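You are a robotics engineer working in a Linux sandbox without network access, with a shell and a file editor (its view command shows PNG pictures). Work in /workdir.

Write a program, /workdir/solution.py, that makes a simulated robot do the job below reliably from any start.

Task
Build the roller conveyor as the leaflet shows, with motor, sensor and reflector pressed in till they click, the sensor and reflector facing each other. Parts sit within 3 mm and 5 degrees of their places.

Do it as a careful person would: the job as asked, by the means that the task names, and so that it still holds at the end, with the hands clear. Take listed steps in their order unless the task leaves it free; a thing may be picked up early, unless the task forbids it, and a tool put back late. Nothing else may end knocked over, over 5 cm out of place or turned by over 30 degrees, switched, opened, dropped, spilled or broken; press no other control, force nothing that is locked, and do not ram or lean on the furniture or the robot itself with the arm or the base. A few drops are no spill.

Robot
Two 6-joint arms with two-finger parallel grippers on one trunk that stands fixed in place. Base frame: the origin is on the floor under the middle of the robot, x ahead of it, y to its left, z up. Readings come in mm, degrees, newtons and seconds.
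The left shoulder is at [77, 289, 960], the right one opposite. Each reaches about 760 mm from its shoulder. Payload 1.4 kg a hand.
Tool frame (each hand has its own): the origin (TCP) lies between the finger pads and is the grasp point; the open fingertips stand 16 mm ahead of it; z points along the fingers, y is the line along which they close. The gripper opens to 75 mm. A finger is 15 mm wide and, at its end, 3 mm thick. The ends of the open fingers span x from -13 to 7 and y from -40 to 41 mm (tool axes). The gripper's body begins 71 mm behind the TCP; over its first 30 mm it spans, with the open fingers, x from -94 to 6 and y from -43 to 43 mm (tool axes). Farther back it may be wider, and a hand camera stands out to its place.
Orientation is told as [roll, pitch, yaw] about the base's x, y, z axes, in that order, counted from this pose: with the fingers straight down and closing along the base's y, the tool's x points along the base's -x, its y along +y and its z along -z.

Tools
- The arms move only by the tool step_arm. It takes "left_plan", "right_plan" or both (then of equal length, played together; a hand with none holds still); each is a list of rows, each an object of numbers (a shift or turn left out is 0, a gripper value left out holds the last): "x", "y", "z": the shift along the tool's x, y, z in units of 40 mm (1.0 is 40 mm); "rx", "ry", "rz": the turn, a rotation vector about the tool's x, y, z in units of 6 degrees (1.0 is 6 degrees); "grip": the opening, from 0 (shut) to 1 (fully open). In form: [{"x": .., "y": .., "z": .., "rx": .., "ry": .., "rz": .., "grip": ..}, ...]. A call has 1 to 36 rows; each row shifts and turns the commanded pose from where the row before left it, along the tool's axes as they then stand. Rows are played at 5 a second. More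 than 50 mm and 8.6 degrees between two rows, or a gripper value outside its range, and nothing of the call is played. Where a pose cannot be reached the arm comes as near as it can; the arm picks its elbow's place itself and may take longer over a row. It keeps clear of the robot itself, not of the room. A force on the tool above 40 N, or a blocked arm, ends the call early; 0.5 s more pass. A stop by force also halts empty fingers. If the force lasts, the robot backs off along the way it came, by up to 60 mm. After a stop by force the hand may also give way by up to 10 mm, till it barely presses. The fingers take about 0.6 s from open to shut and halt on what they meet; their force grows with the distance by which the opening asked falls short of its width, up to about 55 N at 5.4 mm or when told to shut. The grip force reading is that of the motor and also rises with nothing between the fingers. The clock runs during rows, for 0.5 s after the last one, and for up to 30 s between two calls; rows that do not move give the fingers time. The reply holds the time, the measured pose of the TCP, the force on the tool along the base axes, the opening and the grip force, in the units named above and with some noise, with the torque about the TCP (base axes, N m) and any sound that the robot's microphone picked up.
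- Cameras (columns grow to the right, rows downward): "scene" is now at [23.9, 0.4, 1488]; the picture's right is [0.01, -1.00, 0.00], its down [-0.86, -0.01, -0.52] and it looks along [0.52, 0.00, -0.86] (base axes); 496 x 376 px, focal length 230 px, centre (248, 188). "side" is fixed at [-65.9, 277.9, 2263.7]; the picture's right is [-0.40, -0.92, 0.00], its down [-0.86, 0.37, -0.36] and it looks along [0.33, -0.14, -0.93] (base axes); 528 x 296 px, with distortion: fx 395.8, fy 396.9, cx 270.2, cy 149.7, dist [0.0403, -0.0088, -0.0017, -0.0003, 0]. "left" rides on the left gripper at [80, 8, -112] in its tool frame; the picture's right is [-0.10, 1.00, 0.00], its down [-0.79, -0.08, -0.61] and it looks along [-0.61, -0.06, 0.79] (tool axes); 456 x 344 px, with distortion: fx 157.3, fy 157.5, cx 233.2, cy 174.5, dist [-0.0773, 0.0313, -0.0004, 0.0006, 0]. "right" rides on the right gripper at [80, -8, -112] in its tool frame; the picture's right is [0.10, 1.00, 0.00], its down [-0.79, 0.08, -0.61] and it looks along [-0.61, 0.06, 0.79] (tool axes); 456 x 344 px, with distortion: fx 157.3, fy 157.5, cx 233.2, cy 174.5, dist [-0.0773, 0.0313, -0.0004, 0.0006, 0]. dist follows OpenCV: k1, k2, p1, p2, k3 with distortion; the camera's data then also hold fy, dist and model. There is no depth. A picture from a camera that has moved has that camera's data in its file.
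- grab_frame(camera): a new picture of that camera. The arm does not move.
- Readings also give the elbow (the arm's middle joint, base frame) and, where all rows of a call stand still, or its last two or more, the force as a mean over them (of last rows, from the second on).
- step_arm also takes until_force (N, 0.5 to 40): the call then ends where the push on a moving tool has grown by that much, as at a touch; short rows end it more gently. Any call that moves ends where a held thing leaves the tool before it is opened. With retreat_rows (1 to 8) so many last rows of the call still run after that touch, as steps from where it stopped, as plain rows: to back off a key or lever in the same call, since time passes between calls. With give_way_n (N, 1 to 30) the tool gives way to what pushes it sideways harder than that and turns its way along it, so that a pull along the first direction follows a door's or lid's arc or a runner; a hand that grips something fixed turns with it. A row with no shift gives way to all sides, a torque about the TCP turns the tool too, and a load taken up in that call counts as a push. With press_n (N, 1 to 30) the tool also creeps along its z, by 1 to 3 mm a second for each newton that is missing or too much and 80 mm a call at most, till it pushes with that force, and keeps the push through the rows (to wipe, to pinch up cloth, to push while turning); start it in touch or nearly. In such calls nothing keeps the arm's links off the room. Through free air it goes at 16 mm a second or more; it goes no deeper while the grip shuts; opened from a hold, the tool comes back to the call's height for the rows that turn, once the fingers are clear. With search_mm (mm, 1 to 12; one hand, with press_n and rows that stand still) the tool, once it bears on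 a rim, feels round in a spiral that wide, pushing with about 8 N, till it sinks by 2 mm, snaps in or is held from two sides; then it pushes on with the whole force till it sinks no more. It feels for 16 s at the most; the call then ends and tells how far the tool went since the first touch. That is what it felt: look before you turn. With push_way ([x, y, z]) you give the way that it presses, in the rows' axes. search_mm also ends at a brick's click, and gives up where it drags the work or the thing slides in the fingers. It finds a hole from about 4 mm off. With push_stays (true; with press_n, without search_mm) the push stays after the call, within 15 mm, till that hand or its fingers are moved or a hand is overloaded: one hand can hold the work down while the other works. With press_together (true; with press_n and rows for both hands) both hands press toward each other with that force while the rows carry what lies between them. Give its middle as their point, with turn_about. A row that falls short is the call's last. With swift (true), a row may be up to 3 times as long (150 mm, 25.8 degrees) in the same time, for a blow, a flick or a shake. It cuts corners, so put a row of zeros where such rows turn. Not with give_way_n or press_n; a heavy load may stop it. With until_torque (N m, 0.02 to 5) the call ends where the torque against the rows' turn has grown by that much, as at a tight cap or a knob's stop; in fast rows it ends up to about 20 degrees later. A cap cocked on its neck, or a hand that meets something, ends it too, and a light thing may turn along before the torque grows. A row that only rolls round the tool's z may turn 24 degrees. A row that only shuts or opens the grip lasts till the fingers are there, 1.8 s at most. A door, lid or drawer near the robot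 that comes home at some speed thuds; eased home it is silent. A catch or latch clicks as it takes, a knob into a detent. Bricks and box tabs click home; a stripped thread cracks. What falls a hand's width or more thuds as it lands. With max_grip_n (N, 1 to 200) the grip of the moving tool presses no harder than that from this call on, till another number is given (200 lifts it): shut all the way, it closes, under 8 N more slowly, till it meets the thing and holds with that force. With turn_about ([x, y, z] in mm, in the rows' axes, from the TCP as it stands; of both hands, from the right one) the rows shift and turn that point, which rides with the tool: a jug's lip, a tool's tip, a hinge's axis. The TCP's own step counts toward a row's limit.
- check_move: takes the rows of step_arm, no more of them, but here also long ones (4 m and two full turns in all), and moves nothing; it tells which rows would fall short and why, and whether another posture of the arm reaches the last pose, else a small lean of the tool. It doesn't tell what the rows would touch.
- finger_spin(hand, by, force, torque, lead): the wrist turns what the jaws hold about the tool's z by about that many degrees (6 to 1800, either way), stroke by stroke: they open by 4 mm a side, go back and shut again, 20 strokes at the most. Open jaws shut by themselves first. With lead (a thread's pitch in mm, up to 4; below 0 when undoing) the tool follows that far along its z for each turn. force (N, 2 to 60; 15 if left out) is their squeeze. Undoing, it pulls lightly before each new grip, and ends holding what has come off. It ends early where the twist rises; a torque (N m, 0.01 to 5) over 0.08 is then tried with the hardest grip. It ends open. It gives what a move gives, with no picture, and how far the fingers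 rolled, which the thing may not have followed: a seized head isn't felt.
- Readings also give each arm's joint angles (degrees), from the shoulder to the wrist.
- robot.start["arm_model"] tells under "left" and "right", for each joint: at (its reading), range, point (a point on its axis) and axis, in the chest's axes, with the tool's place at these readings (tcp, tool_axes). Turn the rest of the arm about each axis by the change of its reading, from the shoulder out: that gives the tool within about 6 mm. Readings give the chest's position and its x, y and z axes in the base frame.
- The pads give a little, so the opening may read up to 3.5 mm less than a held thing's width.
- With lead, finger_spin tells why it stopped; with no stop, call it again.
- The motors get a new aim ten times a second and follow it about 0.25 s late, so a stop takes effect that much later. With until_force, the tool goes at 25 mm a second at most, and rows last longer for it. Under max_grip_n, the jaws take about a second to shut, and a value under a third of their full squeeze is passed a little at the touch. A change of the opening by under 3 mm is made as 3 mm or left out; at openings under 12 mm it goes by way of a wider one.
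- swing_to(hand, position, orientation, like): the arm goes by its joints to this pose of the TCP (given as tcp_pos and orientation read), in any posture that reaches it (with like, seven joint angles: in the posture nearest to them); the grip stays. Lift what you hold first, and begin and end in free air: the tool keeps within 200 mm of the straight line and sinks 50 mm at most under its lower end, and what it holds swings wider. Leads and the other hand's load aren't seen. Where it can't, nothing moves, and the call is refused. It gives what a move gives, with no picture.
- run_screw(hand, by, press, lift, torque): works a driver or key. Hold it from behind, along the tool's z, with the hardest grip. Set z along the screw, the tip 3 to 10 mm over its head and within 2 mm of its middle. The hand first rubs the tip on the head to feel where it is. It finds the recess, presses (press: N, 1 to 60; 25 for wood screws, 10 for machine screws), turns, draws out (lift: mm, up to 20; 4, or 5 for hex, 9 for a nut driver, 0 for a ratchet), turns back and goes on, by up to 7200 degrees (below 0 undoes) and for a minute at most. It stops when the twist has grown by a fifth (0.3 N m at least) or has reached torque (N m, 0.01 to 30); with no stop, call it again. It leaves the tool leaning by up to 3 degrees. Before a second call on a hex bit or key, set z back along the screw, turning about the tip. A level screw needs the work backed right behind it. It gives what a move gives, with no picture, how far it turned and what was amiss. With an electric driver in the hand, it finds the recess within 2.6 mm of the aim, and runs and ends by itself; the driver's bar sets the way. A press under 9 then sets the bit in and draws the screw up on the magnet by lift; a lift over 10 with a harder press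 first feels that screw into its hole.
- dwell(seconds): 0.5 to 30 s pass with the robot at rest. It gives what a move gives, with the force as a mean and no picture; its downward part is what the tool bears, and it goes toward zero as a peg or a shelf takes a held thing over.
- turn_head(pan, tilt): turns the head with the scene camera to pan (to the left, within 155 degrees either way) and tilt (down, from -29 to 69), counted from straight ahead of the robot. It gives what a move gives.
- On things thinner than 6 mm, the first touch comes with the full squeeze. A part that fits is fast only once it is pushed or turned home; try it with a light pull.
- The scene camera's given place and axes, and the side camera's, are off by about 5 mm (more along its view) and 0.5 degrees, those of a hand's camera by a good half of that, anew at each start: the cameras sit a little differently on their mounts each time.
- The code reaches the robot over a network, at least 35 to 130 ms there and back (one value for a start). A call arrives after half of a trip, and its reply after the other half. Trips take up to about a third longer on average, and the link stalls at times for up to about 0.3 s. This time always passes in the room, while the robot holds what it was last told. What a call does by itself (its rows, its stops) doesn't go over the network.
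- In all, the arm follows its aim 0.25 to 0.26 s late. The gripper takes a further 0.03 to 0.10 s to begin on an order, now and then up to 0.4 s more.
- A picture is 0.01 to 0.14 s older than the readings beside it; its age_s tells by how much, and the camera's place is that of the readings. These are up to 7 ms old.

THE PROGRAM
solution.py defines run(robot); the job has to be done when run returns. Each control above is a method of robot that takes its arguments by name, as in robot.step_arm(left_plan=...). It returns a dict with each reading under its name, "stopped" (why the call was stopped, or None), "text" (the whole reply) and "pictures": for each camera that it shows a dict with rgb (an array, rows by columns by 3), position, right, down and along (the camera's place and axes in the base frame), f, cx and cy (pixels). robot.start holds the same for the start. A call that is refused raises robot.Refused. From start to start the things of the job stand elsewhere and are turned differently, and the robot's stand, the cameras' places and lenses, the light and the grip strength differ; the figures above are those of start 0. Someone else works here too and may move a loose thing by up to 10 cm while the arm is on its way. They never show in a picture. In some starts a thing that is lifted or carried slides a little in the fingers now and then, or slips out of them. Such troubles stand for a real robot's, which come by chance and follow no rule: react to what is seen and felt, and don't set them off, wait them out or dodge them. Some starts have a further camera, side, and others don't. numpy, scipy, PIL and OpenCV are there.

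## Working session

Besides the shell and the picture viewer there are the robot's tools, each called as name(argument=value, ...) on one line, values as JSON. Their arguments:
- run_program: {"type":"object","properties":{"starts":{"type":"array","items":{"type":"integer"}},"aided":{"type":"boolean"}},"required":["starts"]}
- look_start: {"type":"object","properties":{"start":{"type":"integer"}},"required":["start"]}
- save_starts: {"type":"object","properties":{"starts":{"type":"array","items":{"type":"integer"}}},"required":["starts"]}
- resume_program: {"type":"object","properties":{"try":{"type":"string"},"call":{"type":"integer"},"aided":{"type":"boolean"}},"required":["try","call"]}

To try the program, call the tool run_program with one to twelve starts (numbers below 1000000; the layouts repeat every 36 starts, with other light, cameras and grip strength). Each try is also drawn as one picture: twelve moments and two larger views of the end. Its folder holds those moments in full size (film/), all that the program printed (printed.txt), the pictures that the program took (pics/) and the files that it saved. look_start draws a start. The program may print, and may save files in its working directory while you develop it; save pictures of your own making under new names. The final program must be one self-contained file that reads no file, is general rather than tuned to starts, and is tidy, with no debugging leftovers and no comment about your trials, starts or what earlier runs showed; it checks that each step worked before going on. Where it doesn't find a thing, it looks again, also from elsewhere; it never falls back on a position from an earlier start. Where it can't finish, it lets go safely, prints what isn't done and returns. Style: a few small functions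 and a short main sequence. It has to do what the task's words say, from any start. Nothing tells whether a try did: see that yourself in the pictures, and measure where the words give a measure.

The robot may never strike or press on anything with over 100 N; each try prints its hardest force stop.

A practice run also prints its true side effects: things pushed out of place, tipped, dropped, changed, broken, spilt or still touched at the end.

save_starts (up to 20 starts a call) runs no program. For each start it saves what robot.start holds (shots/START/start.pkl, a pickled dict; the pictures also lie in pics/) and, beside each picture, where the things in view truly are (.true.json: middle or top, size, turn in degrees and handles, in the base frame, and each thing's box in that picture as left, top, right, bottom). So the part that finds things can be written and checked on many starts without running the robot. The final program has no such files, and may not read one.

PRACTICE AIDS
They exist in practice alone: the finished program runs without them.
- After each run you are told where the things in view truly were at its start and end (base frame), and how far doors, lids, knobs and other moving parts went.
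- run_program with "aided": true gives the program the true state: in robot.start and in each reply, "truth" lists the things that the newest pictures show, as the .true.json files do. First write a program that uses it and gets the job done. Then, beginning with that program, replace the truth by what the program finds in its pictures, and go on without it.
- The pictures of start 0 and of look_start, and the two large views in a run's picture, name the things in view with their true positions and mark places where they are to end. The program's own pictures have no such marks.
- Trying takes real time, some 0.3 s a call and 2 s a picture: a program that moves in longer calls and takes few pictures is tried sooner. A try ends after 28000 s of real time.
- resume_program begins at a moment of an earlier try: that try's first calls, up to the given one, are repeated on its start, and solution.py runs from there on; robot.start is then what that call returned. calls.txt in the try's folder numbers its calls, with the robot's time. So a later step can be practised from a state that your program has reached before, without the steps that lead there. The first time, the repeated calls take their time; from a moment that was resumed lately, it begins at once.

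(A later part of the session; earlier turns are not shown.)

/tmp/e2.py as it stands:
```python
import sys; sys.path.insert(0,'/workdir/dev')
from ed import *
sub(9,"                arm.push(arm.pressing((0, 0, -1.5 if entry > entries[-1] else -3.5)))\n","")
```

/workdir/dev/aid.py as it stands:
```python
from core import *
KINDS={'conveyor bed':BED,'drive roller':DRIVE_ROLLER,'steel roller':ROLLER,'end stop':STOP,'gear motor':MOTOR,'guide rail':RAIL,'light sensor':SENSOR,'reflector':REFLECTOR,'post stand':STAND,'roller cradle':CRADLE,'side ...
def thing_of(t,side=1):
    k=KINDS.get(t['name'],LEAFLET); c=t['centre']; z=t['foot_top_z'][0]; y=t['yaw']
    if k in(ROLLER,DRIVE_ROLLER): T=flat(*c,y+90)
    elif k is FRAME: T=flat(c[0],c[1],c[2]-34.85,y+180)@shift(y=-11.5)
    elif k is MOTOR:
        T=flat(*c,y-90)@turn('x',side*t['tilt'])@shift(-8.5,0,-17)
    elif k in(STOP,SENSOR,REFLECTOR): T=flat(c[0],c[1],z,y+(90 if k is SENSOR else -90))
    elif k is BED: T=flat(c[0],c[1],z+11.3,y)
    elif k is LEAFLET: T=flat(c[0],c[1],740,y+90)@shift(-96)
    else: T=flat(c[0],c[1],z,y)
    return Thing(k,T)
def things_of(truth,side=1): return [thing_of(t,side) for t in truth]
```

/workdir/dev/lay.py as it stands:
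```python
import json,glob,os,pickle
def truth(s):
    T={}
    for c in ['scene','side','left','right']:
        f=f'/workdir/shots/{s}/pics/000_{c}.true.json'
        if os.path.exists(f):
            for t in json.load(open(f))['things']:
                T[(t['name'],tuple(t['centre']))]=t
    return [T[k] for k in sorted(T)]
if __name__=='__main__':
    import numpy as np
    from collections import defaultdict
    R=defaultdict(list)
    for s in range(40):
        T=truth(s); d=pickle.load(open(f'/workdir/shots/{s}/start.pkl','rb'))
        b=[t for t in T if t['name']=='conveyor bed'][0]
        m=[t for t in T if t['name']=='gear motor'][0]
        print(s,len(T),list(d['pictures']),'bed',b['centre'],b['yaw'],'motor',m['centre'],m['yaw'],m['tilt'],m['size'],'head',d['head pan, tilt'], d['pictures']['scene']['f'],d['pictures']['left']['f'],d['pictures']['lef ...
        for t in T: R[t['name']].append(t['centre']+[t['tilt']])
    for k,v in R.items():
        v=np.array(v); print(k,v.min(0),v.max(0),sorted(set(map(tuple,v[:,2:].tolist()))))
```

```bash
cd /workdir; cat src/p9_work.py; cat dev/harness.py
```

```text
# ---------------------------------------------------------------- handling the parts

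Step = namedtuple('Step', 'kind seat entries tilt')      # entries: the heights over its seat at which a part may catch
STEPS = ([Step(MOTOR, flat(-80, 0, 0, 90), [4.6], 6.5)]
         + [Step(FRAME, flat(0, 46, 0, 0), [34, 12.6], 0), Step(FRAME, flat(0, -46, 0, 180), [12.6], 0)]
         + [Step(ROLLER if x > -80 else DRIVE_ROLLER, flat(x, 0, 45, 90), [24.3, 15], 0) for x in SLOTS]
         + [Step(RAIL, flat(0, y, 58.1, 0), [11.5], 0) for y in (46, -46)]
         + [Step(STOP, flat(106, 0, 26.3, 90), [32, 17], 0),
            Step(SENSOR, flat(40, -88, 0, 90), [12.2], 7), Step(REFLECTOR, flat(40, 88, 0, -90), [12.2], 7)])
HOVER = 50                               # the height over its seat at which a part is clear of all
ATTEMPTS = 6


def seats_of(cell, step):
    """The poses in which a part is at home. Those that rest on the frames follow the frames' play."""
    seat = cell.bed.pose @ step.seat
    plays = [untwist(inv(seat) @ t.pose @ inv(cell.bed.pose @ t.seat) @ seat) for t in cell.assembly
             if t.kind is FRAME and step.seat[2, 3] > 0 and abs(t.seat[1, 3] - step.seat[1, 3]) < 50]
    if plays:
        seat = seat @ twist(np.mean(plays, 0) * [1, 1, 0, 0, 0, 1])
    rolls = LEANS if step.kind in (ROLLER, DRIVE_ROLLER) else [0]
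    return np.array([seat @ turn('z', 180 * half) @ turn('x', roll) for half in {0, step.kind.half_turn} for roll in rolls])


def plan_for(cell, part, step):
    return Plan(cell, part, seats_of(cell, step), step.entries[0] + 8)


def hover_over(arm, tool, least, opening, things):
    """Travel to the lowest pose over this one that leaves room all round."""
    poses = np.array([arm.over(tool, height) for height in np.linspace(least, 160, 5)])
    room = arm.room(arm.joints_for(poses), opening, things)
    arm.travel(poses[np.minimum(room, 12).argmax()], things, None if arm.load else opening)


def lower(arm, tool, height, bend=None):
    """Move straight to a height over a tool pose."""
    arm.glide([arm.over(tool, h) for h in np.linspace(arm.pose[2, 3] - tool[2, 3], height, 4)[1:]], bend)


def choose(cell, step):
    """Take a close look at the handiest part for a step, and plan how to grasp it."""
    parts = [t for t in cell.things if t.kind is step.kind and not t.fitted]
    seated = plan_for(cell, parts[0], step).seated
    takes = [best_take(cell.arms, t, np.minimum(seated, REGRASP + 3), cell.besides(t)) for t in parts]
    part, take = min(zip(parts, takes), key=lambda pair: pair[1].cost)
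    view = cell.look_at(take.arm, part.spots(), 170 + part.kind.shape.radius / 2, (0, 35, -35)[cell.mishaps % 3], part)
    if view:
        cell.refresh(view, part)
    if set(cell.lacking()) - set(HOLDERS):
        raise Trouble('something has been moved')
    take = plan_for(cell, part, step).take()
    note('take', part.kind.name, take.cost, take.arm.side, take.grasp, take.opening)  #dbg
    if take.tool is None:
        raise Trouble(f'no way to grasp the {part.kind.name}')
    return part, take


def close_in(cell, arm, part, take):
    """Bring the open fingers round a part, looking as the hand comes down."""
    expected, planned = part.pose, inv(part.pose) @ take.tool
    hover_over(arm, take.tool, 65, take.opening, cell.things)
    views = [cell.look(arm)]
    cell.refresh(views[0], part)
    if part not in cell.things or norm(apply(part.pose, part.kind.shape.corners) - apply(expected, part.kind.shape.corners), axis=1).max() > 22:
        raise Trouble(f'the {part.kind.name} is not where it was')
    for height in (30, 0):
        tool = part.pose @ planned
        lower(arm, tool, height)
        arm.settle(arm.over(tool, height), 2.2)
        views.append(cell.look(arm))
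        for some in (views[-1:], views):
            found = fit(some, [part], shift(*part.middle), (3, 3, 2, 0.5, 0.5, 3), COARSE[2:], cell.besides(part), wary=len(some) > 1)
            note('close', height, found.quality, found.size, untwist(shift(*-part.middle) @ found.motion @ shift(*part.middle)), view=(views[-1], [part]) if len(some) == 1 else None)  #dbg
            if found.quality < 0.3:
                raise Trouble(f'the {part.kind.name} is not where it was')
        part.pose = found.motion @ part.pose
    if orient(views[-1], part, cell.besides(part)):
        raise Trouble(f'the {part.kind.name} lies another way round')
    tool = part.pose @ planned
    arm.settle(tool, 2)
    return tool


def pick(cell, part, take):
    """Grasp a part, lift it, and see how it sits in the fingers."""
    arm, kind = cell.use(take.arm), part.kind
    part.failed.append(take.grasp)
    tool = close_in(cell, arm, part, take)
    for attempt in range(3):
        slack = untwist(inv(arm.pose) @ tool) * [1, 0, 1, 0, 1, 0]
        arm.grip(0)
        note('gripped', arm.width, kind.widths[take.grasp], arm.miss(tool, tool[:3, 3]))  #dbg
        if -5 < arm.width - kind.widths[take.grasp] < 2:
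            break
        arm.grip(take.opening)
        if attempt or norm(untwist(inv(tool) @ part.pose @ kind.grips[take.grasp])[3:]) < 0.1:
            arm.dip(-3, tool[:3, 3])
    else:
        raise Trouble(f'the {kind.name} is not in the fingers as it should be')
    part.failed = []
    cell.things.remove(part)
    arm.load, arm.hold = part, twist(slack) @ inv(kind.grips[take.grasp])
    arm.rise(45)
    sight_load(arm, [cell.look(arm)], cell.things, 1.5)
    return arm


def sight_load(arm, views, others, sideways, tool=None):
    """Measure how the part sits between the pads, where it may have slid down or swung round."""
    tool, part = arm.pose if tool is None else tool, arm.load
    frame, part.pose = tool @ shift(z=PAD) @ turn('y', np.degrees(np.arctan2(-tool[2, 0], -tool[2, 2]))), tool @ arm.hold
    found = fit(views, [part], frame, (sideways, 0.7, 3, 0.7, 3, 0.7), COARSE[1:] + FINE[-1:], others, wary=True)
    note('load', found.quality, found.size, untwist(inv(frame) @ found.motion @ frame), arm.width, view=(views[0], [Thing(part.kind, found.motion @ part.pose)]))  #dbg
    if found.quality < 0.25:
        raise Trouble(f'the {part.kind.name} does not show in the fingers')
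    part.pose = found.motion @ part.pose
    arm.hold = inv(tool) @ part.pose


def let_go(cell, arm):
    part, arm.load = arm.load, None
    cell.things.append(part)
    arm.relax()
    arm.grip(opened(arm.width + 1.5, 4))
    arm.rise(50)


def set_down(cell, arm, place):
    """Lower the held part onto the table till it touches, and let go."""
    hover_over(arm, place @ inv(arm.hold), 35, arm.width, cell.things)
    sight_load(arm, [cell.look(arm)], cell.things, 0.3)
    tool = place @ inv(arm.hold)
    lower(arm, tool, 6)
    arm.settle(shift(z=5) @ tool, 2, (40, 40, 50))
    for depth in (2, 6, 10):
        lower(arm, tool, -depth, 0)
        note('down', depth, arm.miss(tool, tool[:3, 3]))  #dbg
        if arm.pose[2, 3] > tool[2, 3] - depth + 3:
            break
    arm.load.pose = rested(arm.load.kind, place, [])
    let_go(cell, arm)


def watch(cell, arm, seat, slant):
    """Bring the other arm's camera to see the held part over its seat from the side. Return the arms that see it."""
    tools = shift(z=np.array([30, 10, 80])) @ seat @ inv(arm.hold)
    postures = [arm.joints, *np.where(np.isnan(arm.chain.solve(tools)), arm.joints, arm.chain.solve(tools))]
    part = Thing(arm.load.kind, tools[0] @ arm.hold)
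    sight, things = part.middle - (tools[0] @ arm.mount)[:3, 3], [*cell.things, Thing(part.kind, arm.held)]
    pose, cost = viewpoint(arm.partner, part.spots(24), 215, things + [arm.body(postures, 25)],
                           cell.things + [arm.body(postures[1:2])], slant=slant, across=sight / norm(sight))
    eye = part.middle - (pose @ arm.partner.mount)[:3, 3]  #dbg
    note('watch', cost, norm(eye), np.degrees(np.arccos(eye @ sight / norm(eye) / norm(sight))))  #dbg
    with contextlib.suppress(Trouble):
        if np.isfinite(cost):
            arm.partner.travel(pose, things, 75)
            return [arm, arm.partner]
    return [arm]


def sight_assembly(cell, arm, part):
    """A view that is set right by the assembly in it, and the motion from the arm's world to the true one."""
    view, assembly = cell.look(arm), cell.assembly
    found = fit([view], assembly, shift(*part.middle), (4, 4, 4, 1, 1, 1), COARSE[1:], [part, *cell.besides(part, *assembly)])
    note('view', found.quality, found.size, untwist(shift(*-part.middle) @ found.motion @ shift(*part.middle)))  #dbg
    if found.quality < 0.4:
        raise Trouble('the bed is not where it was')
    view.pose = inv(found.motion) @ view.pose
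    return view, inv(found.motion)


def measure_play(cell, views, part):
    """Find where the frames stand within the play of their pins."""
    for frame in [t for t in cell.assembly if t.kind is FRAME]:
        frame.pose = seat = cell.bed.pose @ frame.seat
        frame.pose = fit(views, [frame], seat, (1, 1, 0.1, 0.2, 0.1, 0.5), FINE, [part, *cell.besides(part, frame)]).motion @ seat


class Fitting:
    """Puts the part that an arm holds into one of a step's seats."""

    def __init__(self, cell, arm, step, index):
        self.cell, self.arm, self.step, self.index = cell, arm, step, index
        self.part, self.seat, self.arms = arm.load, seats_of(cell, step)[index], [arm]
        arm.clicked = False

    def locate(self):
        """Measure where the seat lies for this arm."""
        self.part.pose = self.arm.held
        view, motion = sight_assembly(self.cell, self.arm, self.part)
        self.seat = inv(motion) @ seats_of(self.cell, self.step)[self.index]
        note('bed', self.offset(), view=(view, [Thing(self.part.kind, motion @ self.arm.held)] + self.cell.assembly))  #dbg
        return view, motion

    def sight(self):
        """Measure the seat, and with both cameras the part in the fingers."""
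        view, motion = self.locate()
        views = [view] + [sight_assembly(self.cell, other, self.part)[0] for other in self.arms[1:]]
        measure_play(self.cell, views, self.part)
        sight_load(self.arm, views, self.cell.things, 3 if len(views) > 1 else 0.3, motion @ self.arm.pose)
        self.seat = inv(motion) @ seats_of(self.cell, self.step)[self.index]
        note('both', self.offset(), view=(views[-1], [self.part] + self.cell.assembly))  #dbg

    def offset(self):  #dbg
        return untwist(inv(self.seat) @ self.arm.held)  #dbg
  #dbg
    def heights(self):
        """How far the part's corners are above their places."""
        corners = self.part.kind.shape.corners
        return apply(self.arm.held, corners)[:, 2] - apply(self.seat, corners)[:, 2]

    def dip(self, offset, entry, room):
        """Hold the part at an offset with some room over an entry, so that the shoulder alone swings it in, and do that."""
        arm, length = self.arm, self.part.kind.shape.corners[:, 0].max()
        for round_ in range(8):
            goal = shift(z=entry) @ self.seat @ offset
            joints, point = arm.joints_for(goal @ inv(arm.hold)), goal[:3, 3]
            way = arm.chain.levers(joints, point)[1, :3]
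            over = arm.chain.pose(joints + SHOULDER * np.degrees(room / way[2]))
            if gap(arm.pose, over)[0] > 10:
                lower(arm, over, 0)
            elif not arm.nudge(over, point, 0.7 + 0.1 * round_, np.maximum(np.array([0.25, 0.25, 0.6]) * length, 15), way):
                break
            self.locate()
        note('aimed', arm.miss(over, point), way / way[2], round_)  #dbg
        arm.dip(self.heights().mean() - entry + 6, point)
        note('dipped', entry, self.offset())  #dbg

    def passed(self, entry):
        return self.heights().max() < entry - 2.5

    def drop_in(self, attempt):
        """Lower the part into its seat, on later attempts a little aside."""
        arm, entries = self.arm, self.step.entries
        offset = shift(*np.array([np.cos(2.4 * attempt), np.sin(2.4 * attempt)]) * 0.7 * np.sqrt(attempt // 2))
        for above, entry in zip([99] + entries, entries):
            if not self.passed(entry):
                self.dip(offset, entry, min(above - entry - 4, 8))
                self.locate()
            if not self.passed(entry):
                arm.rub(4)
                self.locate()
                note('rubbed', entry, self.offset())  #dbg
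            if not self.passed(entry):
                return False
        for _ in range(2):
            arm.push(arm.pressing((0, 0, -3)))
        self.centre()
        self.sight()
        note('seated', self.heights().min(), self.heights().max())  #dbg
        return self.heights().mean() < 0.4 * entries[-1] and self.heights().max() < 0.6 * entries[-1]

    def centre(self):
        """Shift the seated part along its length to the middle of its play."""
        for _ in range(3):
            self.locate()
            along = (inv(self.seat) @ self.arm.held)[0, 3]
            if abs(along) < 1.1:
                return
            self.arm.relax()
            self.arm.nudge(shift(*-along * self.seat[:3, 0] + [0, 0, 0.5]) @ self.arm.pose, self.seat[:3, 3], 0, (30, 30, 30))

    def slide_in(self, attempt):
        """Set the part's foot down with a corner in its socket, slide it into that corner, stand it up and press."""
        arm, entry, corners = self.arm, self.step.entries[0], np.array([45, 135, 225, 315])
        offsets = turn('z', corners) @ shift(-5.5 if self.part.kind is MOTOR else -4) @ turn('y', self.step.tilt) @ turn('z', -corners)
        ways = (self.seat @ turn('z', corners))[:, :3, 0]
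        cost = effort(arm, shift(z=entry) @ self.seat @ offsets @ inv(arm.hold), arm.width, self.cell.things, 0)
        cost -= ways @ (self.seat[:3, 3] - arm.chain.base) / 125
        best = np.argsort(cost)[attempt % max(1, np.isfinite(cost).sum())]
        note('corner', cost, best)  #dbg
        self.dip(offsets[best], entry, 8)
        for force in (1, 2, 3):
            before = arm.held
            arm.glide([shift(*ways[best] * mm) @ arm.pose for mm in (2, 4, 6)], arm.pressing(force * ways[best] - [0, 0, 2.5]))
            note('slid', force, self.offset())  #dbg
            if (arm.held - self.seat)[:3, 3] @ ways[best] > -1.5 or force > 1 and gap(before, arm.held)[0] < 1:
                break
        if norm((arm.held - self.seat)[:2, 3]) > 7:
            return False
        upright = untwist(inv(arm.held) @ shift(*arm.held[:3, 3] - self.seat[:3, 3]) @ self.seat)
        arm.glide([arm.held @ twist(share * upright) @ inv(arm.hold) for share in (0.33, 0.67, 1)],
                  arm.pressing(ways[best] - [0, 0, 3]))
        note('upright', self.offset())  #dbg
        arm.push(arm.pressing((0, 0, -4)))
        self.locate()
        if self.heights().mean() > 0.6 * entry:
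            arm.rub(4)
            self.locate()
        note('sunk', self.heights().min(), self.heights().max())  #dbg
        return self.heights().mean() < 7 and self.press_home(24 if attempt < 3 else 30)

    def press_home(self, limit):
        """Press on the part, harder and harder, till it clicks."""
        for force in range(12, limit + 1, 6):
            with contextlib.suppress(Trouble):
                if not self.arm.clicked:
                    self.arm.push(self.arm.pressing((0, 0, -force)))
                    note('press', force, self.offset())  #dbg
        return self.arm.clicked

    def insert(self):
        """Get the part in. Where it stays on a rim, lift it, look anew and try again."""
        arm = self.arm
        hover_over(arm, self.seat @ inv(arm.hold), HOVER, arm.width, self.cell.things)
        for attempt in range(ATTEMPTS):
            self.arms = watch(self.cell, arm, self.seat, (50, 20, 70)[attempt % 3])
            self.sight()
            if (self.slide_in if self.step.tilt else self.drop_in)(attempt):
                return
            arm.relax()
            arm.rise(HOVER - self.heights().mean())
        raise Trouble(f'the {self.part.kind.name} does not go in')

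    def check(self):
        """Measure the part that has been let go against the bed, and count it as fitted if it is at home."""
        cell, part = self.cell, self.part
        part.pose = seat = seats_of(cell, self.step)[self.index]
        views = [sight_assembly(cell, arm, part)[0] for arm in self.arms]
        found = fit(views, [part], seat, (2, 2, 2, 2, 2, 2), COARSE[2:], cell.besides(part), wary=True)
        part.seat = inv(cell.bed.pose) @ seat
        part.fitted = self.arm.clicked or found.quality > 0.3 and distance(part.kind, found.motion @ seat, seat) < 7
        part.pose = seat if part.fitted else found.motion @ seat
        note('check', part.fitted, found.quality, found.size, untwist(inv(seat) @ found.motion @ seat), view=(views[-1], [part] + cell.assembly))  #dbg


def deliver(cell, arm, step):
    """Take the held part to its seat, or to a place on the table from which a better grasp leads there."""
    part, plan = arm.load, plan_for(cell, arm.load, step)
    tool, opening = inv(arm.hold), opened(arm.width, 4)
    direct = plan.seating(arm, tool, opening, 0)
    cell.use(arm)
    if direct.min() > REGRASP:
        places, onward, _ = plan.detours()
        indirect = onward + effort(arm, places @ tool, opening, cell.things, 0)
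        note('detour', direct.min(), indirect.min(initial=999))  #dbg
        if (indirect < direct.min()).any():
            return set_down(cell, arm, places[indirect.argmin()])
    if np.isinf(direct.min()):
        raise Trouble(f'no way to put the {part.kind.name} down')
    fitting = Fitting(cell, arm, step, direct.argmin())
    fitting.insert()
    let_go(cell, arm)
    fitting.check()


def recover(cell):
    """After a mishap: get the hands up, keep in them only what is really there, and see where the bed is."""
    for arm in cell.arms:
        if arm.pose[2, 3] < TABLE + 130:
            arm.relax()
            if not arm.load and arm.width < 70:
                arm.grip(opened(arm.width, 5))
            arm.rise(60)
        if arm.load:
            arm.grip(0)
        if arm.load and arm.width < 1.5:
            cell.things.append(Thing(arm.load.kind, rested(arm.load.kind, arm.held, cell.things)))
            arm.load = None
    cell.follow_bed()


def install(cell, step):
    goal, shaken = len(cell.assembly) + 1, False
    for _ in range(12):
        try:
            if shaken:
                recover(cell)
            shaken, arm = False, next((arm for arm in cell.arms if arm.load), None)
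            if not arm:
                cell.complete()
                arm = pick(cell, *choose(cell, step))
            deliver(cell, arm, step)
        except Trouble as trouble:
            print('trying again:', trouble)
            note('TROUBLE', trouble)  #dbg
            cell.mishaps, shaken = cell.mishaps + 1, True
        if len(cell.assembly) == goal:
            return
    raise Trouble(f'the {step.kind.name} is not in its place')


def put_away(cell):
    """Set down whatever is still in a hand, and park the arms."""
    for arm in [arm for arm in cell.arms if arm.load] * 3:
        with contextlib.suppress(Trouble):
            recover(cell)
            if arm.load:
                places = free_places(arm.load, cell.things, cell.rim)
                costs = effort(arm, places @ inv(arm.hold), opened(arm.width, 4), cell.things, 0)
                set_down(cell, arm, places[costs.argmin()])
    for arm in cell.arms * 2:
        with contextlib.suppress(Trouble):
            cell.use(arm)


def run(robot):
    cell = Cell(robot)
    try:
        get_to_know(cell)
        for step in STEPS:
            install(cell, step)
        print('the conveyor is built')
    except Trouble as trouble:
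        print('not finished:', trouble)
    put_away(cell)
import os; os.environ['OMP_NUM_THREADS']=os.environ['OPENBLAS_NUM_THREADS']='1'
START=int(os.getcwd().split('start')[-1].split('_')[0]) if 'start' in os.getcwd() else -1
import pickle,time,core,traceback,copyreg
from aid import *
from draw import draw
from PIL import Image
KN={k.name:k for k in vars(core).values() if isinstance(k,Kind)}
def kind_named(n): return KN[n]
copyreg.pickle(Kind,lambda k:(kind_named,(k.name,)))
class Rec:
    def __init__(s,r,n=0): s.r=r; s.start=r.start; s.Refused=r.Refused; s.n=n; s.t=0; s.truth=[]; s.pic=None
    def __reduce__(s): return (str,('robot',))
    def __getattr__(s,k):
        def f(**a):
            r=getattr(s.r,k)(**a); s.n+=1; s.t=r.get('time_s',s.t)
            if k=='grab_frame': s.truth=r.get('truth') or []
            x=r['text']
            odd=[l for l in x.splitlines() if l.strip() and not l.startswith(('left_','right_','chest','head pan','time','left joints','right joints','stops so far'))]
            if odd and k!='grab_frame': core.note('EVENT',k,odd)
            return r
        return f
def fmt(a):
    if isinstance(a,np.ndarray):
        if a.shape==(6,): a=np.r_[a[:3],np.degrees(a[3:])]
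        return '['+' '.join(f'{v:.1f}' for v in a.ravel())+']'
    if isinstance(a,(float,np.floating)): return f'{a:.2f}'
    if isinstance(a,list): return '['+' '.join(map(fmt,a))+']'
    return str(a)
def setup(robot,n=0):
    R=Rec(robot,n); f=open('notes.txt','w'); os.makedirs('ov',exist_ok=True); os.makedirs('dump',exist_ok=True)
    def note(*a,truth=None,view=None,dump=None):
        s=' '.join(map(fmt,a))
        if truth is not None:
            C=[t for t in things_of(R.truth) if t.kind is truth.kind]
            if C: s+=' off '+fmt(min((truth.middle-t.middle for t in C),key=norm))
        if view is not None and a[0] in('bed','both','check'):
            T=things_of(R.truth); part=view[1][0]; bed=next(t for t in view[1] if t.kind is BED)
            tb=[t for t in T if t.kind is BED]; tp=[t for t in T if t.kind is part.kind]
            if tb and tp:
                tp=min(tp,key=lambda t:norm(t.middle-part.middle)); t=apply(inv(tb[0].pose),tp.middle[None])[0]
                s+=' true '+fmt(t)+' err '+fmt(apply(inv(bed.pose),part.middle[None])[0]-t)
        if view is not None:
            try: Image.fromarray(draw(view[0],view[1],s=2,crop=False)[::-1,::-1]).save(f'ov/{R.n:04d}_{a[0]}.jpg',quality=88)
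            except Exception as e: s+=f' (draw {e})'
            v=copy.copy(view[0]); v.light=v.tones=None
            pickle.dump((v,view[1],dump,R.truth),open(f'dump/{R.n:04d}_{a[0]}.pkl','wb'))
        print(R.n,f'{R.t:.0f}s',s,file=f,flush=True)
    g=open('trace.txt','w')
    def trace(a,part,r):
        z=lambda v:' '.join(f'{x:.2f}' for x in v)
        print(R.n,a.side[0],len(part)-1,'q',z(a.q),'lag',z(a.aim-a.q),'bias',z(a.bias),'F',r[a.side+'_force'],'w',a.width,file=g,flush=True)
        if r['stopped'] or 'out of reach' in r['text']: print(part.round(1),file=g,flush=True)
    core.note=note; core.trace=trace; core.print=lambda *a:None; return R
def measure(cell,R):
    cell.overview(); T=things_of(R.truth); beds=[t for t in T if t.kind is BED]; out=[]
    if not beds: return
    for st in STEPS:
        seat=Thing(st.kind,beds[0].pose@st.seat); C=[(t,r) for t,r in zip(T,R.truth) if t.kind is st.kind]
        if not C: out.append(st.kind.name[-6:]+' ?'); continue
        t,r=min(C,key=lambda c:norm(c[0].middle-seat.middle)); d=(t.middle-seat.middle)@beds[0].pose[:3,:3]
        m=180 if st.kind.half_turn else 360; y=(yaw_of(t.pose)-yaw_of(seat.pose)+m/2)%m-m/2
        out.append(f'{st.kind.name[-6:]} {d[0]:.1f},{d[1]:.1f},{d[2]:.1f} y{y:.0f} t{r.get("tilt")}')
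    core.note('END',' | '.join(out))
def job(robot,resume=None,upto=13,troubles=4,skip=()):
    if resume:
        cell,first,n=pickle.load(open(resume,'rb')); R=setup(robot,n); cell.robot=R
        for a in cell.arms: a.robot=R
    else: R=setup(robot); cell=Cell(R); first=-1
    rec=core.recover; count=[0]
    def recover(c):
        count[0]+=1
        if count[0]>troubles: raise SystemError('too many troubles')
        rec(c)
    core.recover=recover
    try:
        for i in range(first,upto):
            if i<0: get_to_know(cell); continue
            if i in skip: continue
            pickle.dump((cell,i,R.n),open(f'step{i}.pkl','wb')); core.note('STEP',i,STEPS[i].kind.name)
            count[0]=0; install(cell,STEPS[i])
        print('built',round(time.process_time()))
    except (Trouble,SystemError) as t: print('not finished:',i,t); return
    measure(cell,R)
```

```bash
cd /workdir; cat dev/ed.py dev/build.py dev/e2.py dev/pl1.py; ls runs | tail -30; grep -l "thud" runs/*/notes.txt
```

```text
import os; os.chdir('/workdir/src')
import glob
def F(n): return glob.glob(f'p{n}_*.py')[0]
def sub(n,a,b,all=False):
    f=F(n); s=open(f).read(); assert a in s,(f,a); open(f,'w').write(s.replace(a,b) if all else s.replace(a,b,1))
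def between(n,a,b,new):
    f=F(n); s=open(f).read(); i=s.index(a); j=s.index(b,i) if b else len(s); open(f,'w').write(s[:i]+new+s[j:])
import glob,sys
src=''.join(open(f).read() for f in sorted(glob.glob('/workdir/src/p*.py')))
open('/workdir/dev/core.py','w').write(src+'\n\ndef note(*a,**k): pass\ndef trace(*a,**k): pass\n')
open('/workdir/dev/final.py','w').write(''.join(l for l in src.splitlines(True) if not l.rstrip().endswith('#dbg')))
from harness import *
from PIL import Image
import glob
def load(run,call,tag):
    v,things,d,truth=pickle.load(open(f'/workdir/runs/{run}/dump/{call:04d}_{tag}.pkl','rb'))
    if v.rgb is None:
        grabs=[int(l.split()[0]) for l in open(f'/workdir/runs/{run}/calls.txt') if 'grab_frame' in l]
        P=[p for p in sorted(glob.glob(f'/workdir/runs/{run}/pics/*.png')) if '/000_' not in p]
        v.rgb=np.array(Image.open(P[grabs.index(call)]).convert('RGB'))
    v.light=cv2.GaussianBlur(255*(v.rgb.astype(np.float32)/255)**2,(0,0),.6)
    return v,things,truth
def zoom(v,things,s=8,m=25,group=None):
    uv=v.pixels(apply(things[0].pose,things[0].kind.shape.corners)); lo=np.maximum(uv.min(0)-m,0).astype(int)*s; hi=(uv.max(0)+m).astype(int)*s
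    return [draw(v,g,s=s,crop=False)[lo[1]:hi[1],lo[0]:hi[0]][::-1,::-1] for g in ([],things)]
if __name__=='__main__':
    from sheet import sheet
    ims=[]
    for r,c in (('017_start14',118),('017_start24',67)):
        v,t,_=load(r,c,'bed'); ims+=zoom(v,t,s=7,m=18)
    sheet([np.ascontiguousarray(i) for i in ims],'/workdir/view/a.png',2,1,False)
import sys,pickle,time
from aid import *
from lay import truth
class Fake(Cell):
    def __init__(s,n):
        d=pickle.load(open(f'../shots/{n}/start.pkl','rb')); s.arms=[Arm(type('R',(),{'start':d})(),h) for h in('left','right')]
        th=things_of(truth(n),1-2*(n%2)); s.things=th; bed=s.bed
        v=View(d['pictures']['scene']); balance(v,table_colour([v])); s.rim=table_rim(v)
        if not any(t.kind is LEAFLET for t in th): th.append(Thing(LEAFLET,shift(max(bed.pose[0,3]+180,600),bed.pose[1,3],740)))
        x=min(s.rim[:,0].min(),262); s.rim=np.array([(x,-450,0),(900,-450,0),(900,650,0),(x,650,0)],float)
        th.append(Thing(MOUNT,shift(0,0,820)))
if __name__=='__main__':
  for s in map(int,sys.argv[1:]):
    cell=Fake(s); out=[]; t0=time.time(); bed=cell.bed
    for step in STEPS:
        kind=step.kind; txt=''
        C=[t for t in cell.things if t.kind is kind and not t.fitted]
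        if not C: out.append('-'); continue
        seated=plan_for(cell,C[0],step).seated
        part=min(C,key=lambda p:best_take(cell.arms,p,np.minimum(seated,REGRASP+3),cell.besides(p)).cost) if len(C)>1 else C[0]
        for i in range(4):
            plan=plan_for(cell,part,step); k=plan.take()
            if k.tool is None: txt+='INF'; break
            dg=gap(k.tool,part.pose@kind.grips[k.grasp])[1]
            ai=cell.arms.index(k.arm); txt+='LR'[ai]+(f'{k.cost:.0f}')+(f'^{dg:.0f}' if dg>1 else '')+(f'e{-k.arm.chain.solve(k.tool)[2]:.0f}' if k.arm.chain.solve(k.tool)[2]<-52 else '')
            c=plan.seated[ai,k.grasp]
            if c<REGRASP: break
            P,on,_=plan.detours(); c2=on+effort(k.arm,P@kind.grips[k.grasp],opened(kind.widths[k.grasp],4),plan.things)
            if c<c2.min(): break
            part.pose=rested(kind,P[c2.argmin()],[])
        part.pose=plan.seats[0]; part.fitted=True; part.seat=inv(bed.pose)@part.pose; out.append(txt)
    print(s,np.round(bed.pose[:2,3]),round(yaw_of(bed.pose)),round(cell.rim[:,0].min()),' '.join(out),f'{time.time()-t0:.0f}s',flush=True)
023_start14
023_start2
023_start3
023_start7
024_start1
024_start10
024_start11
024_start12
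024_start14
024_start2
024_start4
024_start5
024_start6
024_start7
024_start8
024_start9
025_start6
025_start9
026_start1
026_start11
026_start13
026_start14
026_start15
026_start2
026_start23
026_start4
026_start6
026_start7
026_start8
026_start9
runs/017_start0/notes.txt
runs/023_start7/notes.txt
```

```bash
cd /workdir; grep -B6 -A3 "thud" runs/017_start0/notes.txt runs/023_start7/notes.txt | cut -c1-230; grep -h "left the\|slip\|slid out\|leaves" runs/*/notes.txt | cut -c1-200 | head -20; grep -c "" runs/026_start*/notes.txt
```

```text
runs/017_start0/notes.txt-110 286s TROUBLE the right arm was stopped: stopped in row 8 (right hand): the arm was blocked; the commanded pose is now the measured one
runs/017_start0/notes.txt-114 295s twins -0.18 [-0.17 -0.17 -0.17]
runs/017_start0/notes.txt-114 295s refresh motor 1.00 0.02 88.02 off [308.4 14.4 -356.7]
runs/017_start0/notes.txt-114 295s TROUBLE something has been moved
runs/017_start0/notes.txt-119 304s find motor 0.80 0.39 [278.7 511.8 757.2] off [314.7 400.8 -356.8]
runs/017_start0/notes.txt-119 304s find motor 0.65 0.39 [278.7 511.8 757.2] off [314.7 400.8 -356.8]
runs/017_start0/notes.txt:120 309s EVENT step_arm None [right hand out of reach, approached as far as the arm can: row 18 (row 18: joint 4 at its end (1 is at the shoulder); short by 6.0 mm and 2.0 degrees) right joints allow a tu
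runs/017_start0/notes.txt-121 309s spot [565.0 -360.0 755.0] True
runs/017_start0/notes.txt-121 309s find motor 0.70 0.40 [383.2 -357.8 761.9] off [419.2 -469.8 -111.1]
runs/017_start0/notes.txt-121 309s find motor 0.55 0.40 [383.2 -357.8 761.9] off [419.2 -469.8 -111.1]
--
runs/023_start7/notes.txt-62 169s detour inf 6.34
runs/023_start7/notes.txt-65 186s load 0.70 72.74 [-0.0 0.3 0.7 -0.3 -5.1 -0.0] 55.40
runs/023_start7/notes.txt-67 189s nudge [-0.2 -1.9 1.2] [-0.6 -0.0 0.3] [0.00 -0.00 -0.00 0.76 -0.46 0.00]
runs/023_start7/notes.txt-68 190s nudge [-1.5 -1.8 0.8] [-0.4 0.1 0.1] [0.00 0.00 0.00 0.81 0.00 -0.10]
runs/023_start7/notes.txt-69 192s nudge [-1.2 -1.7 0.8] [-0.4 0.1 0.2] [0.00 -0.00 0.00 0.75 0.00 0.00]
runs/023_start7/notes.txt-70 193s down 2 [0.5 0.7 -5.3 1.1 -0.1 -0.2]
runs/023_start7/notes.txt:73 198s EVENT step_arm [heard: thud, thud]
runs/023_start7/notes.txt-76 208s refresh motor 1.00 0.00 143.85 off [944.5 83.1 736.7]
runs/023_start7/notes.txt-76 208s TROUBLE something has been moved
runs/023_start7/notes.txt-81 217s find motor 0.80 0.48 [541.4 -131.0 762.1] off [1171.4 -463.0 745.1]
80 216s EVENT step_arm [stopped in row 11 (left hand): the held thing left the tool; the commanded pose is now the measured one]
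293 599s EVENT step_arm [stopped in row 8 (right hand): the held thing left the tool; the commanded pose is now the measured one]
111 286s EVENT step_arm [stopped in row 6 (left hand): the held thing left the tool; the commanded pose is now the measured one]
64 151s EVENT step_arm [stopped in row 7 (right hand): the held thing left the tool; the commanded pose is now the measured one]
227 433s EVENT step_arm [stopped in row 9 (right hand): the held thing left the tool; the commanded pose is now the measured one]
runs/026_start1/notes.txt:151
runs/026_start11/notes.txt:1799
runs/026_start13/notes.txt:21
runs/026_start14/notes.txt:1385
runs/026_start15/notes.txt:1161
runs/026_start2/notes.txt:893
runs/026_start23/notes.txt:960
runs/026_start4/notes.txt:351
runs/026_start6/notes.txt:820
runs/026_start7/notes.txt:288
runs/026_start8/notes.txt:817
runs/026_start9/notes.txt:727
```

```bash
cd /workdir; grep -h EVENT runs/02[3-6]_*/notes.txt | sed 's/^[0-9]* [0-9]*s //' | sed 's/[0-9.]\+/N/g' | cut -c1-220 | sort | uniq -c | sort -rn | head -30
```

```text
     39 EVENT step_arm [heard: snap]
     13 EVENT step_arm [left hand out of reach, approached as far as the arm can: row N (row N: the arm would meet the robot's body; short by N mm and N degrees)]
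      4 EVENT step_arm [heard: snap stopped in row N (right hand): the arm was blocked; the commanded pose is now the measured one]
      3 EVENT step_arm [stopped in row N (right hand): the held thing left the tool; the commanded pose is now the measured one]
      3 EVENT step_arm [stopped in row N (right hand): the arm was blocked; the commanded pose is now the measured one]
      2 EVENT step_arm [right hand out of reach, approached as far as the arm can: row N (row N: the arm would meet the other arm; short by N mm and N degrees)]
      2 EVENT step_arm [left hand out of reach, approached as far as the arm can: row N (row N: the arm would meet the other arm; short by N mm and N degrees)]
      1 EVENT step_arm [stopped in row N (right hand): the force on the tool passed its limit at N N (the readings are from after the stop); the commanded pose is now the measured one]
      1 EVENT step_arm [stopped in row N (left hand): the held thing left the tool; the commanded pose is now the measured one]
      1 EVENT step_arm [stopped in row N (left hand): the force on the tool passed its limit at N N (the readings are from after the stop); the commanded pose is now the measured one]
      1 EVENT step_arm [left hand out of reach, approached as far as the arm can: row N (row N: the arm would meet the other arm; short by N mm and N degrees) heard: snap]
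      1 EVENT step_arm [heard: thud, thud]
      1 EVENT step_arm [heard: snap stopped in row N (left hand): the arm was blocked; the commanded pose is now the measured one]
```

```bash
cd /workdir; grep -B4 -A8 "left the tool" runs/02*/notes.txt | grep -v nudge | cut -c6-170 | head -70
```

```text
022_start0/notes.txt-78 211s close 0 0.74 111.64 [1.3 0.3 1.4 0.1 0.0 -0.6]
022_start0/notes.txt-78 211s close 0 0.62 338.44 [0.4 0.8 0.7 -0.0 -0.1 0.1]
022_start0/notes.txt-78 211s twins [0.73 0.64 0.67 0.47] [0.81 0.75 0.22 0.38] [8.95 5.54 3.63 1.87]
022_start0/notes.txt-79 213s gripped 55.40 57 [0.7 -0.4 0.5 -0.1 -0.1 -0.2]
022_start0/notes.txt:80 216s EVENT step_arm [stopped in row 11 (left hand): the held thing left the tool; the commanded pose is now the measured one]
022_start0/notes.txt-80 216s TROUBLE the left arm was held up
022_start0/notes.txt-85 229s find motor 0.80 0.95 [268.0 23.3 755.4] off [2.0 2.3 0.5]
022_start0/notes.txt-87 237s refresh motor 1.00 1.03 3.89 off [0.3 2.8 -2.5]
022_start0/notes.txt-87 237s twins [1.03 0.66 0.71 0.62] [0.67 0.19 -0.10 -0.27] [1.70 0.85 0.61 0.34]
022_start0/notes.txt-87 237s take motor inf 0 0 None
022_start0/notes.txt-87 237s TROUBLE no way to grasp the motor
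022_start0/notes.txt-91 248s refresh motor 1.00 1.02 0.38 off [0.4 3.0 -2.3]
022_start0/notes.txt-91 248s twins [1.02 0.72 0.71 0.63] [0.68 0.26 -0.05 -0.25] [3.40 1.84 1.27 0.72]

023_start0/notes.txt-289 593s close 0 0.44 236.70 [-0.6 -0.3 -1.3 0.0 -0.0 0.6]
023_start0/notes.txt-289 593s twins [0.56] [0] [1.82]
023_start0/notes.txt-290 594s gripped 20.70 22 [0.4 -0.7 -0.9 0.2 -0.2 0.2]
023_start0/notes.txt-292 596s load 0.55 56.65 [-0.7 -0.3 -0.2 0.1 -2.4 0.1] 20.70
023_start0/notes.txt:293 599s EVENT step_arm [stopped in row 8 (right hand): the held thing left the tool; the commanded pose is now the measured one]
023_start0/notes.txt-293 599s TROUBLE the right arm was held up
023_start0/notes.txt-296 606s refresh steel roller 1.00 0.63 10.19 off [2.8 0.2 -0.5]
023_start0/notes.txt-296 606s twins [0.63] [0] [0.63]
023_start0/notes.txt-296 606s refresh steel roller 0.89 0.86 3.71 off [2.7 2.9 -0.2]
023_start0/notes.txt-296 606s take steel roller 0.76 1 26 42.00
023_start0/notes.txt-298 610s refresh steel roller 1.00 0.69 2.42 off [2.3 0.7 -0.4]
023_start0/notes.txt-298 610s twins [0.69] [0] [1.32]
023_start0/notes.txt-300 612s close 30 0.51 78.76 [-0.8 1.1 -0.3 0.0 -0.0 2.2]

024_start10/notes.txt-109 283s close 0 0.82 98.86 [1.8 -0.7 -0.4 -0.1 0.1 0.6]
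024_start10/notes.txt-109 283s close 0 0.72 259.02 [-0.1 -0.3 1.1 0.0 0.1 0.1]
024_start10/notes.txt-109 283s twins [1.00 0.61 0.65 0.75] [0.68 0.24 0.00 0.43] [15.91 10.90 7.84 7.17]
024_start10/notes.txt-110 284s gripped 27.40 28 [1.7 0.5 1.4 0.2 -0.1 -0.1]
024_start10/notes.txt:111 286s EVENT step_arm [stopped in row 6 (left hand): the held thing left the tool; the commanded pose is now the measured one]
024_start10/notes.txt-111 286s TROUBLE the left arm was held up
024_start10/notes.txt-116 294s refresh motor 1.00 1.04 6.78 off [-10.5 4.9 -2.4]
024_start10/notes.txt-116 294s twins [1.04 0.74 0.67 0.69] [0.88 0.50 0.00 0.64] [1.93 1.24 0.67 1.34]
024_start10/notes.txt-116 294s refresh side frame 0.93 0.91 2.71 off [-9.9 5.5 -1.5]
024_start10/notes.txt-116 294s take motor 0.20 0 16 48.00
024_start10/notes.txt-118 297s refresh motor 1.00 1.01 1.85 off [-12.1 4.3 -2.7]
024_start10/notes.txt-118 297s twins [1.01 0.76 0.66 0.70] [0.88 0.57 0.00 0.67] [3.82 2.57 1.34 2.71]
024_start10/notes.txt-118 297s refresh side frame 1.00 0.97 3.19 off [-11.5 4.6 -3.4]

024_start14/notes.txt-63 148s gripped 57.40 57 [-2.2 -1.6 -20.7 0.9 0.6 0.2]
024_start14/notes.txt:64 151s EVENT step_arm [stopped in row 7 (right hand): the held thing left the tool; the commanded pose is now the measured one]
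024_start14/notes.txt-64 151s TROUBLE the right arm was held up
024_start14/notes.txt-69 158s refresh motor 1.00 1.14 48.75 off [11.8 -3.9 2.1]
024_start14/notes.txt-69 158s twins [1.14 0.86 0.63 0.63] [0.79 0.29 -0.09 -0.39] [1.93 1.15 0.54 0.24]
024_start14/notes.txt-69 158s take motor inf 0 0 None
024_start14/notes.txt-69 158s TROUBLE no way to grasp the motor
024_start14/notes.txt-71 170s refresh motor 1.00 1.12 5.39 off [11.9 0.7 3.7]
024_start14/notes.txt-71 170s twins [1.10 0.92 0.68 0.66] [0.87 0.37 -0.03 -0.37] [3.90 2.44 1.19 0.54]
024_start14/notes.txt-71 170s take motor 39.21 1 25 75.00

026_start15/notes.txt-225 430s close 0 0.70 98.93 [1.0 0.4 -0.6 0.2 -0.3 -0.2]
026_start15/notes.txt-225 430s close 0 0.72 263.53 [0.1 -0.0 0.1 0.2 -0.1 -0.1]
026_start15/notes.txt-225 430s twins [0.84 0.50 0.59 0.55] [0.78 0.18 -0.00 0.31] [17.74 11.51 7.69 11.40]
026_start15/notes.txt-226 431s gripped 27.50 28 [-1.3 -0.3 -0.1 0.1 0.0 -0.1]
026_start15/notes.txt:227 433s EVENT step_arm [stopped in row 9 (right hand): the held thing left the tool; the commanded pose is now the measured one]
026_start15/notes.txt-227 433s TROUBLE the right arm was held up
026_start15/notes.txt-233 444s follow 1.21 0.09 off [-0.2 3.9 1.1]
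026_start15/notes.txt-235 450s spot [313.8 -113.5 754.5] motor True
026_start15/notes.txt-235 450s refresh motor 1.00 0.53 77.74 off [-26.3 20.8 -2.9]
026_start15/notes.txt-235 450s twins [0.52 0.46 0.41 0.44] [-0.02 0.02 0.04 0.08] [0.50 0.49 0.45 0.51]
026_start15/notes.txt-235 450s refresh steel roller 0.86 0.60 7.98 off [0.1 4.3 -0.9]
026_start15/notes.txt-235 450s refresh steel roller 0.88 0.86 1.83 off [0.6 3.5 -0.2]
026_start15/notes.txt-237 454s refresh motor 1.00 0.60 112.67 off [9.2 -5.8 -0.6]
```

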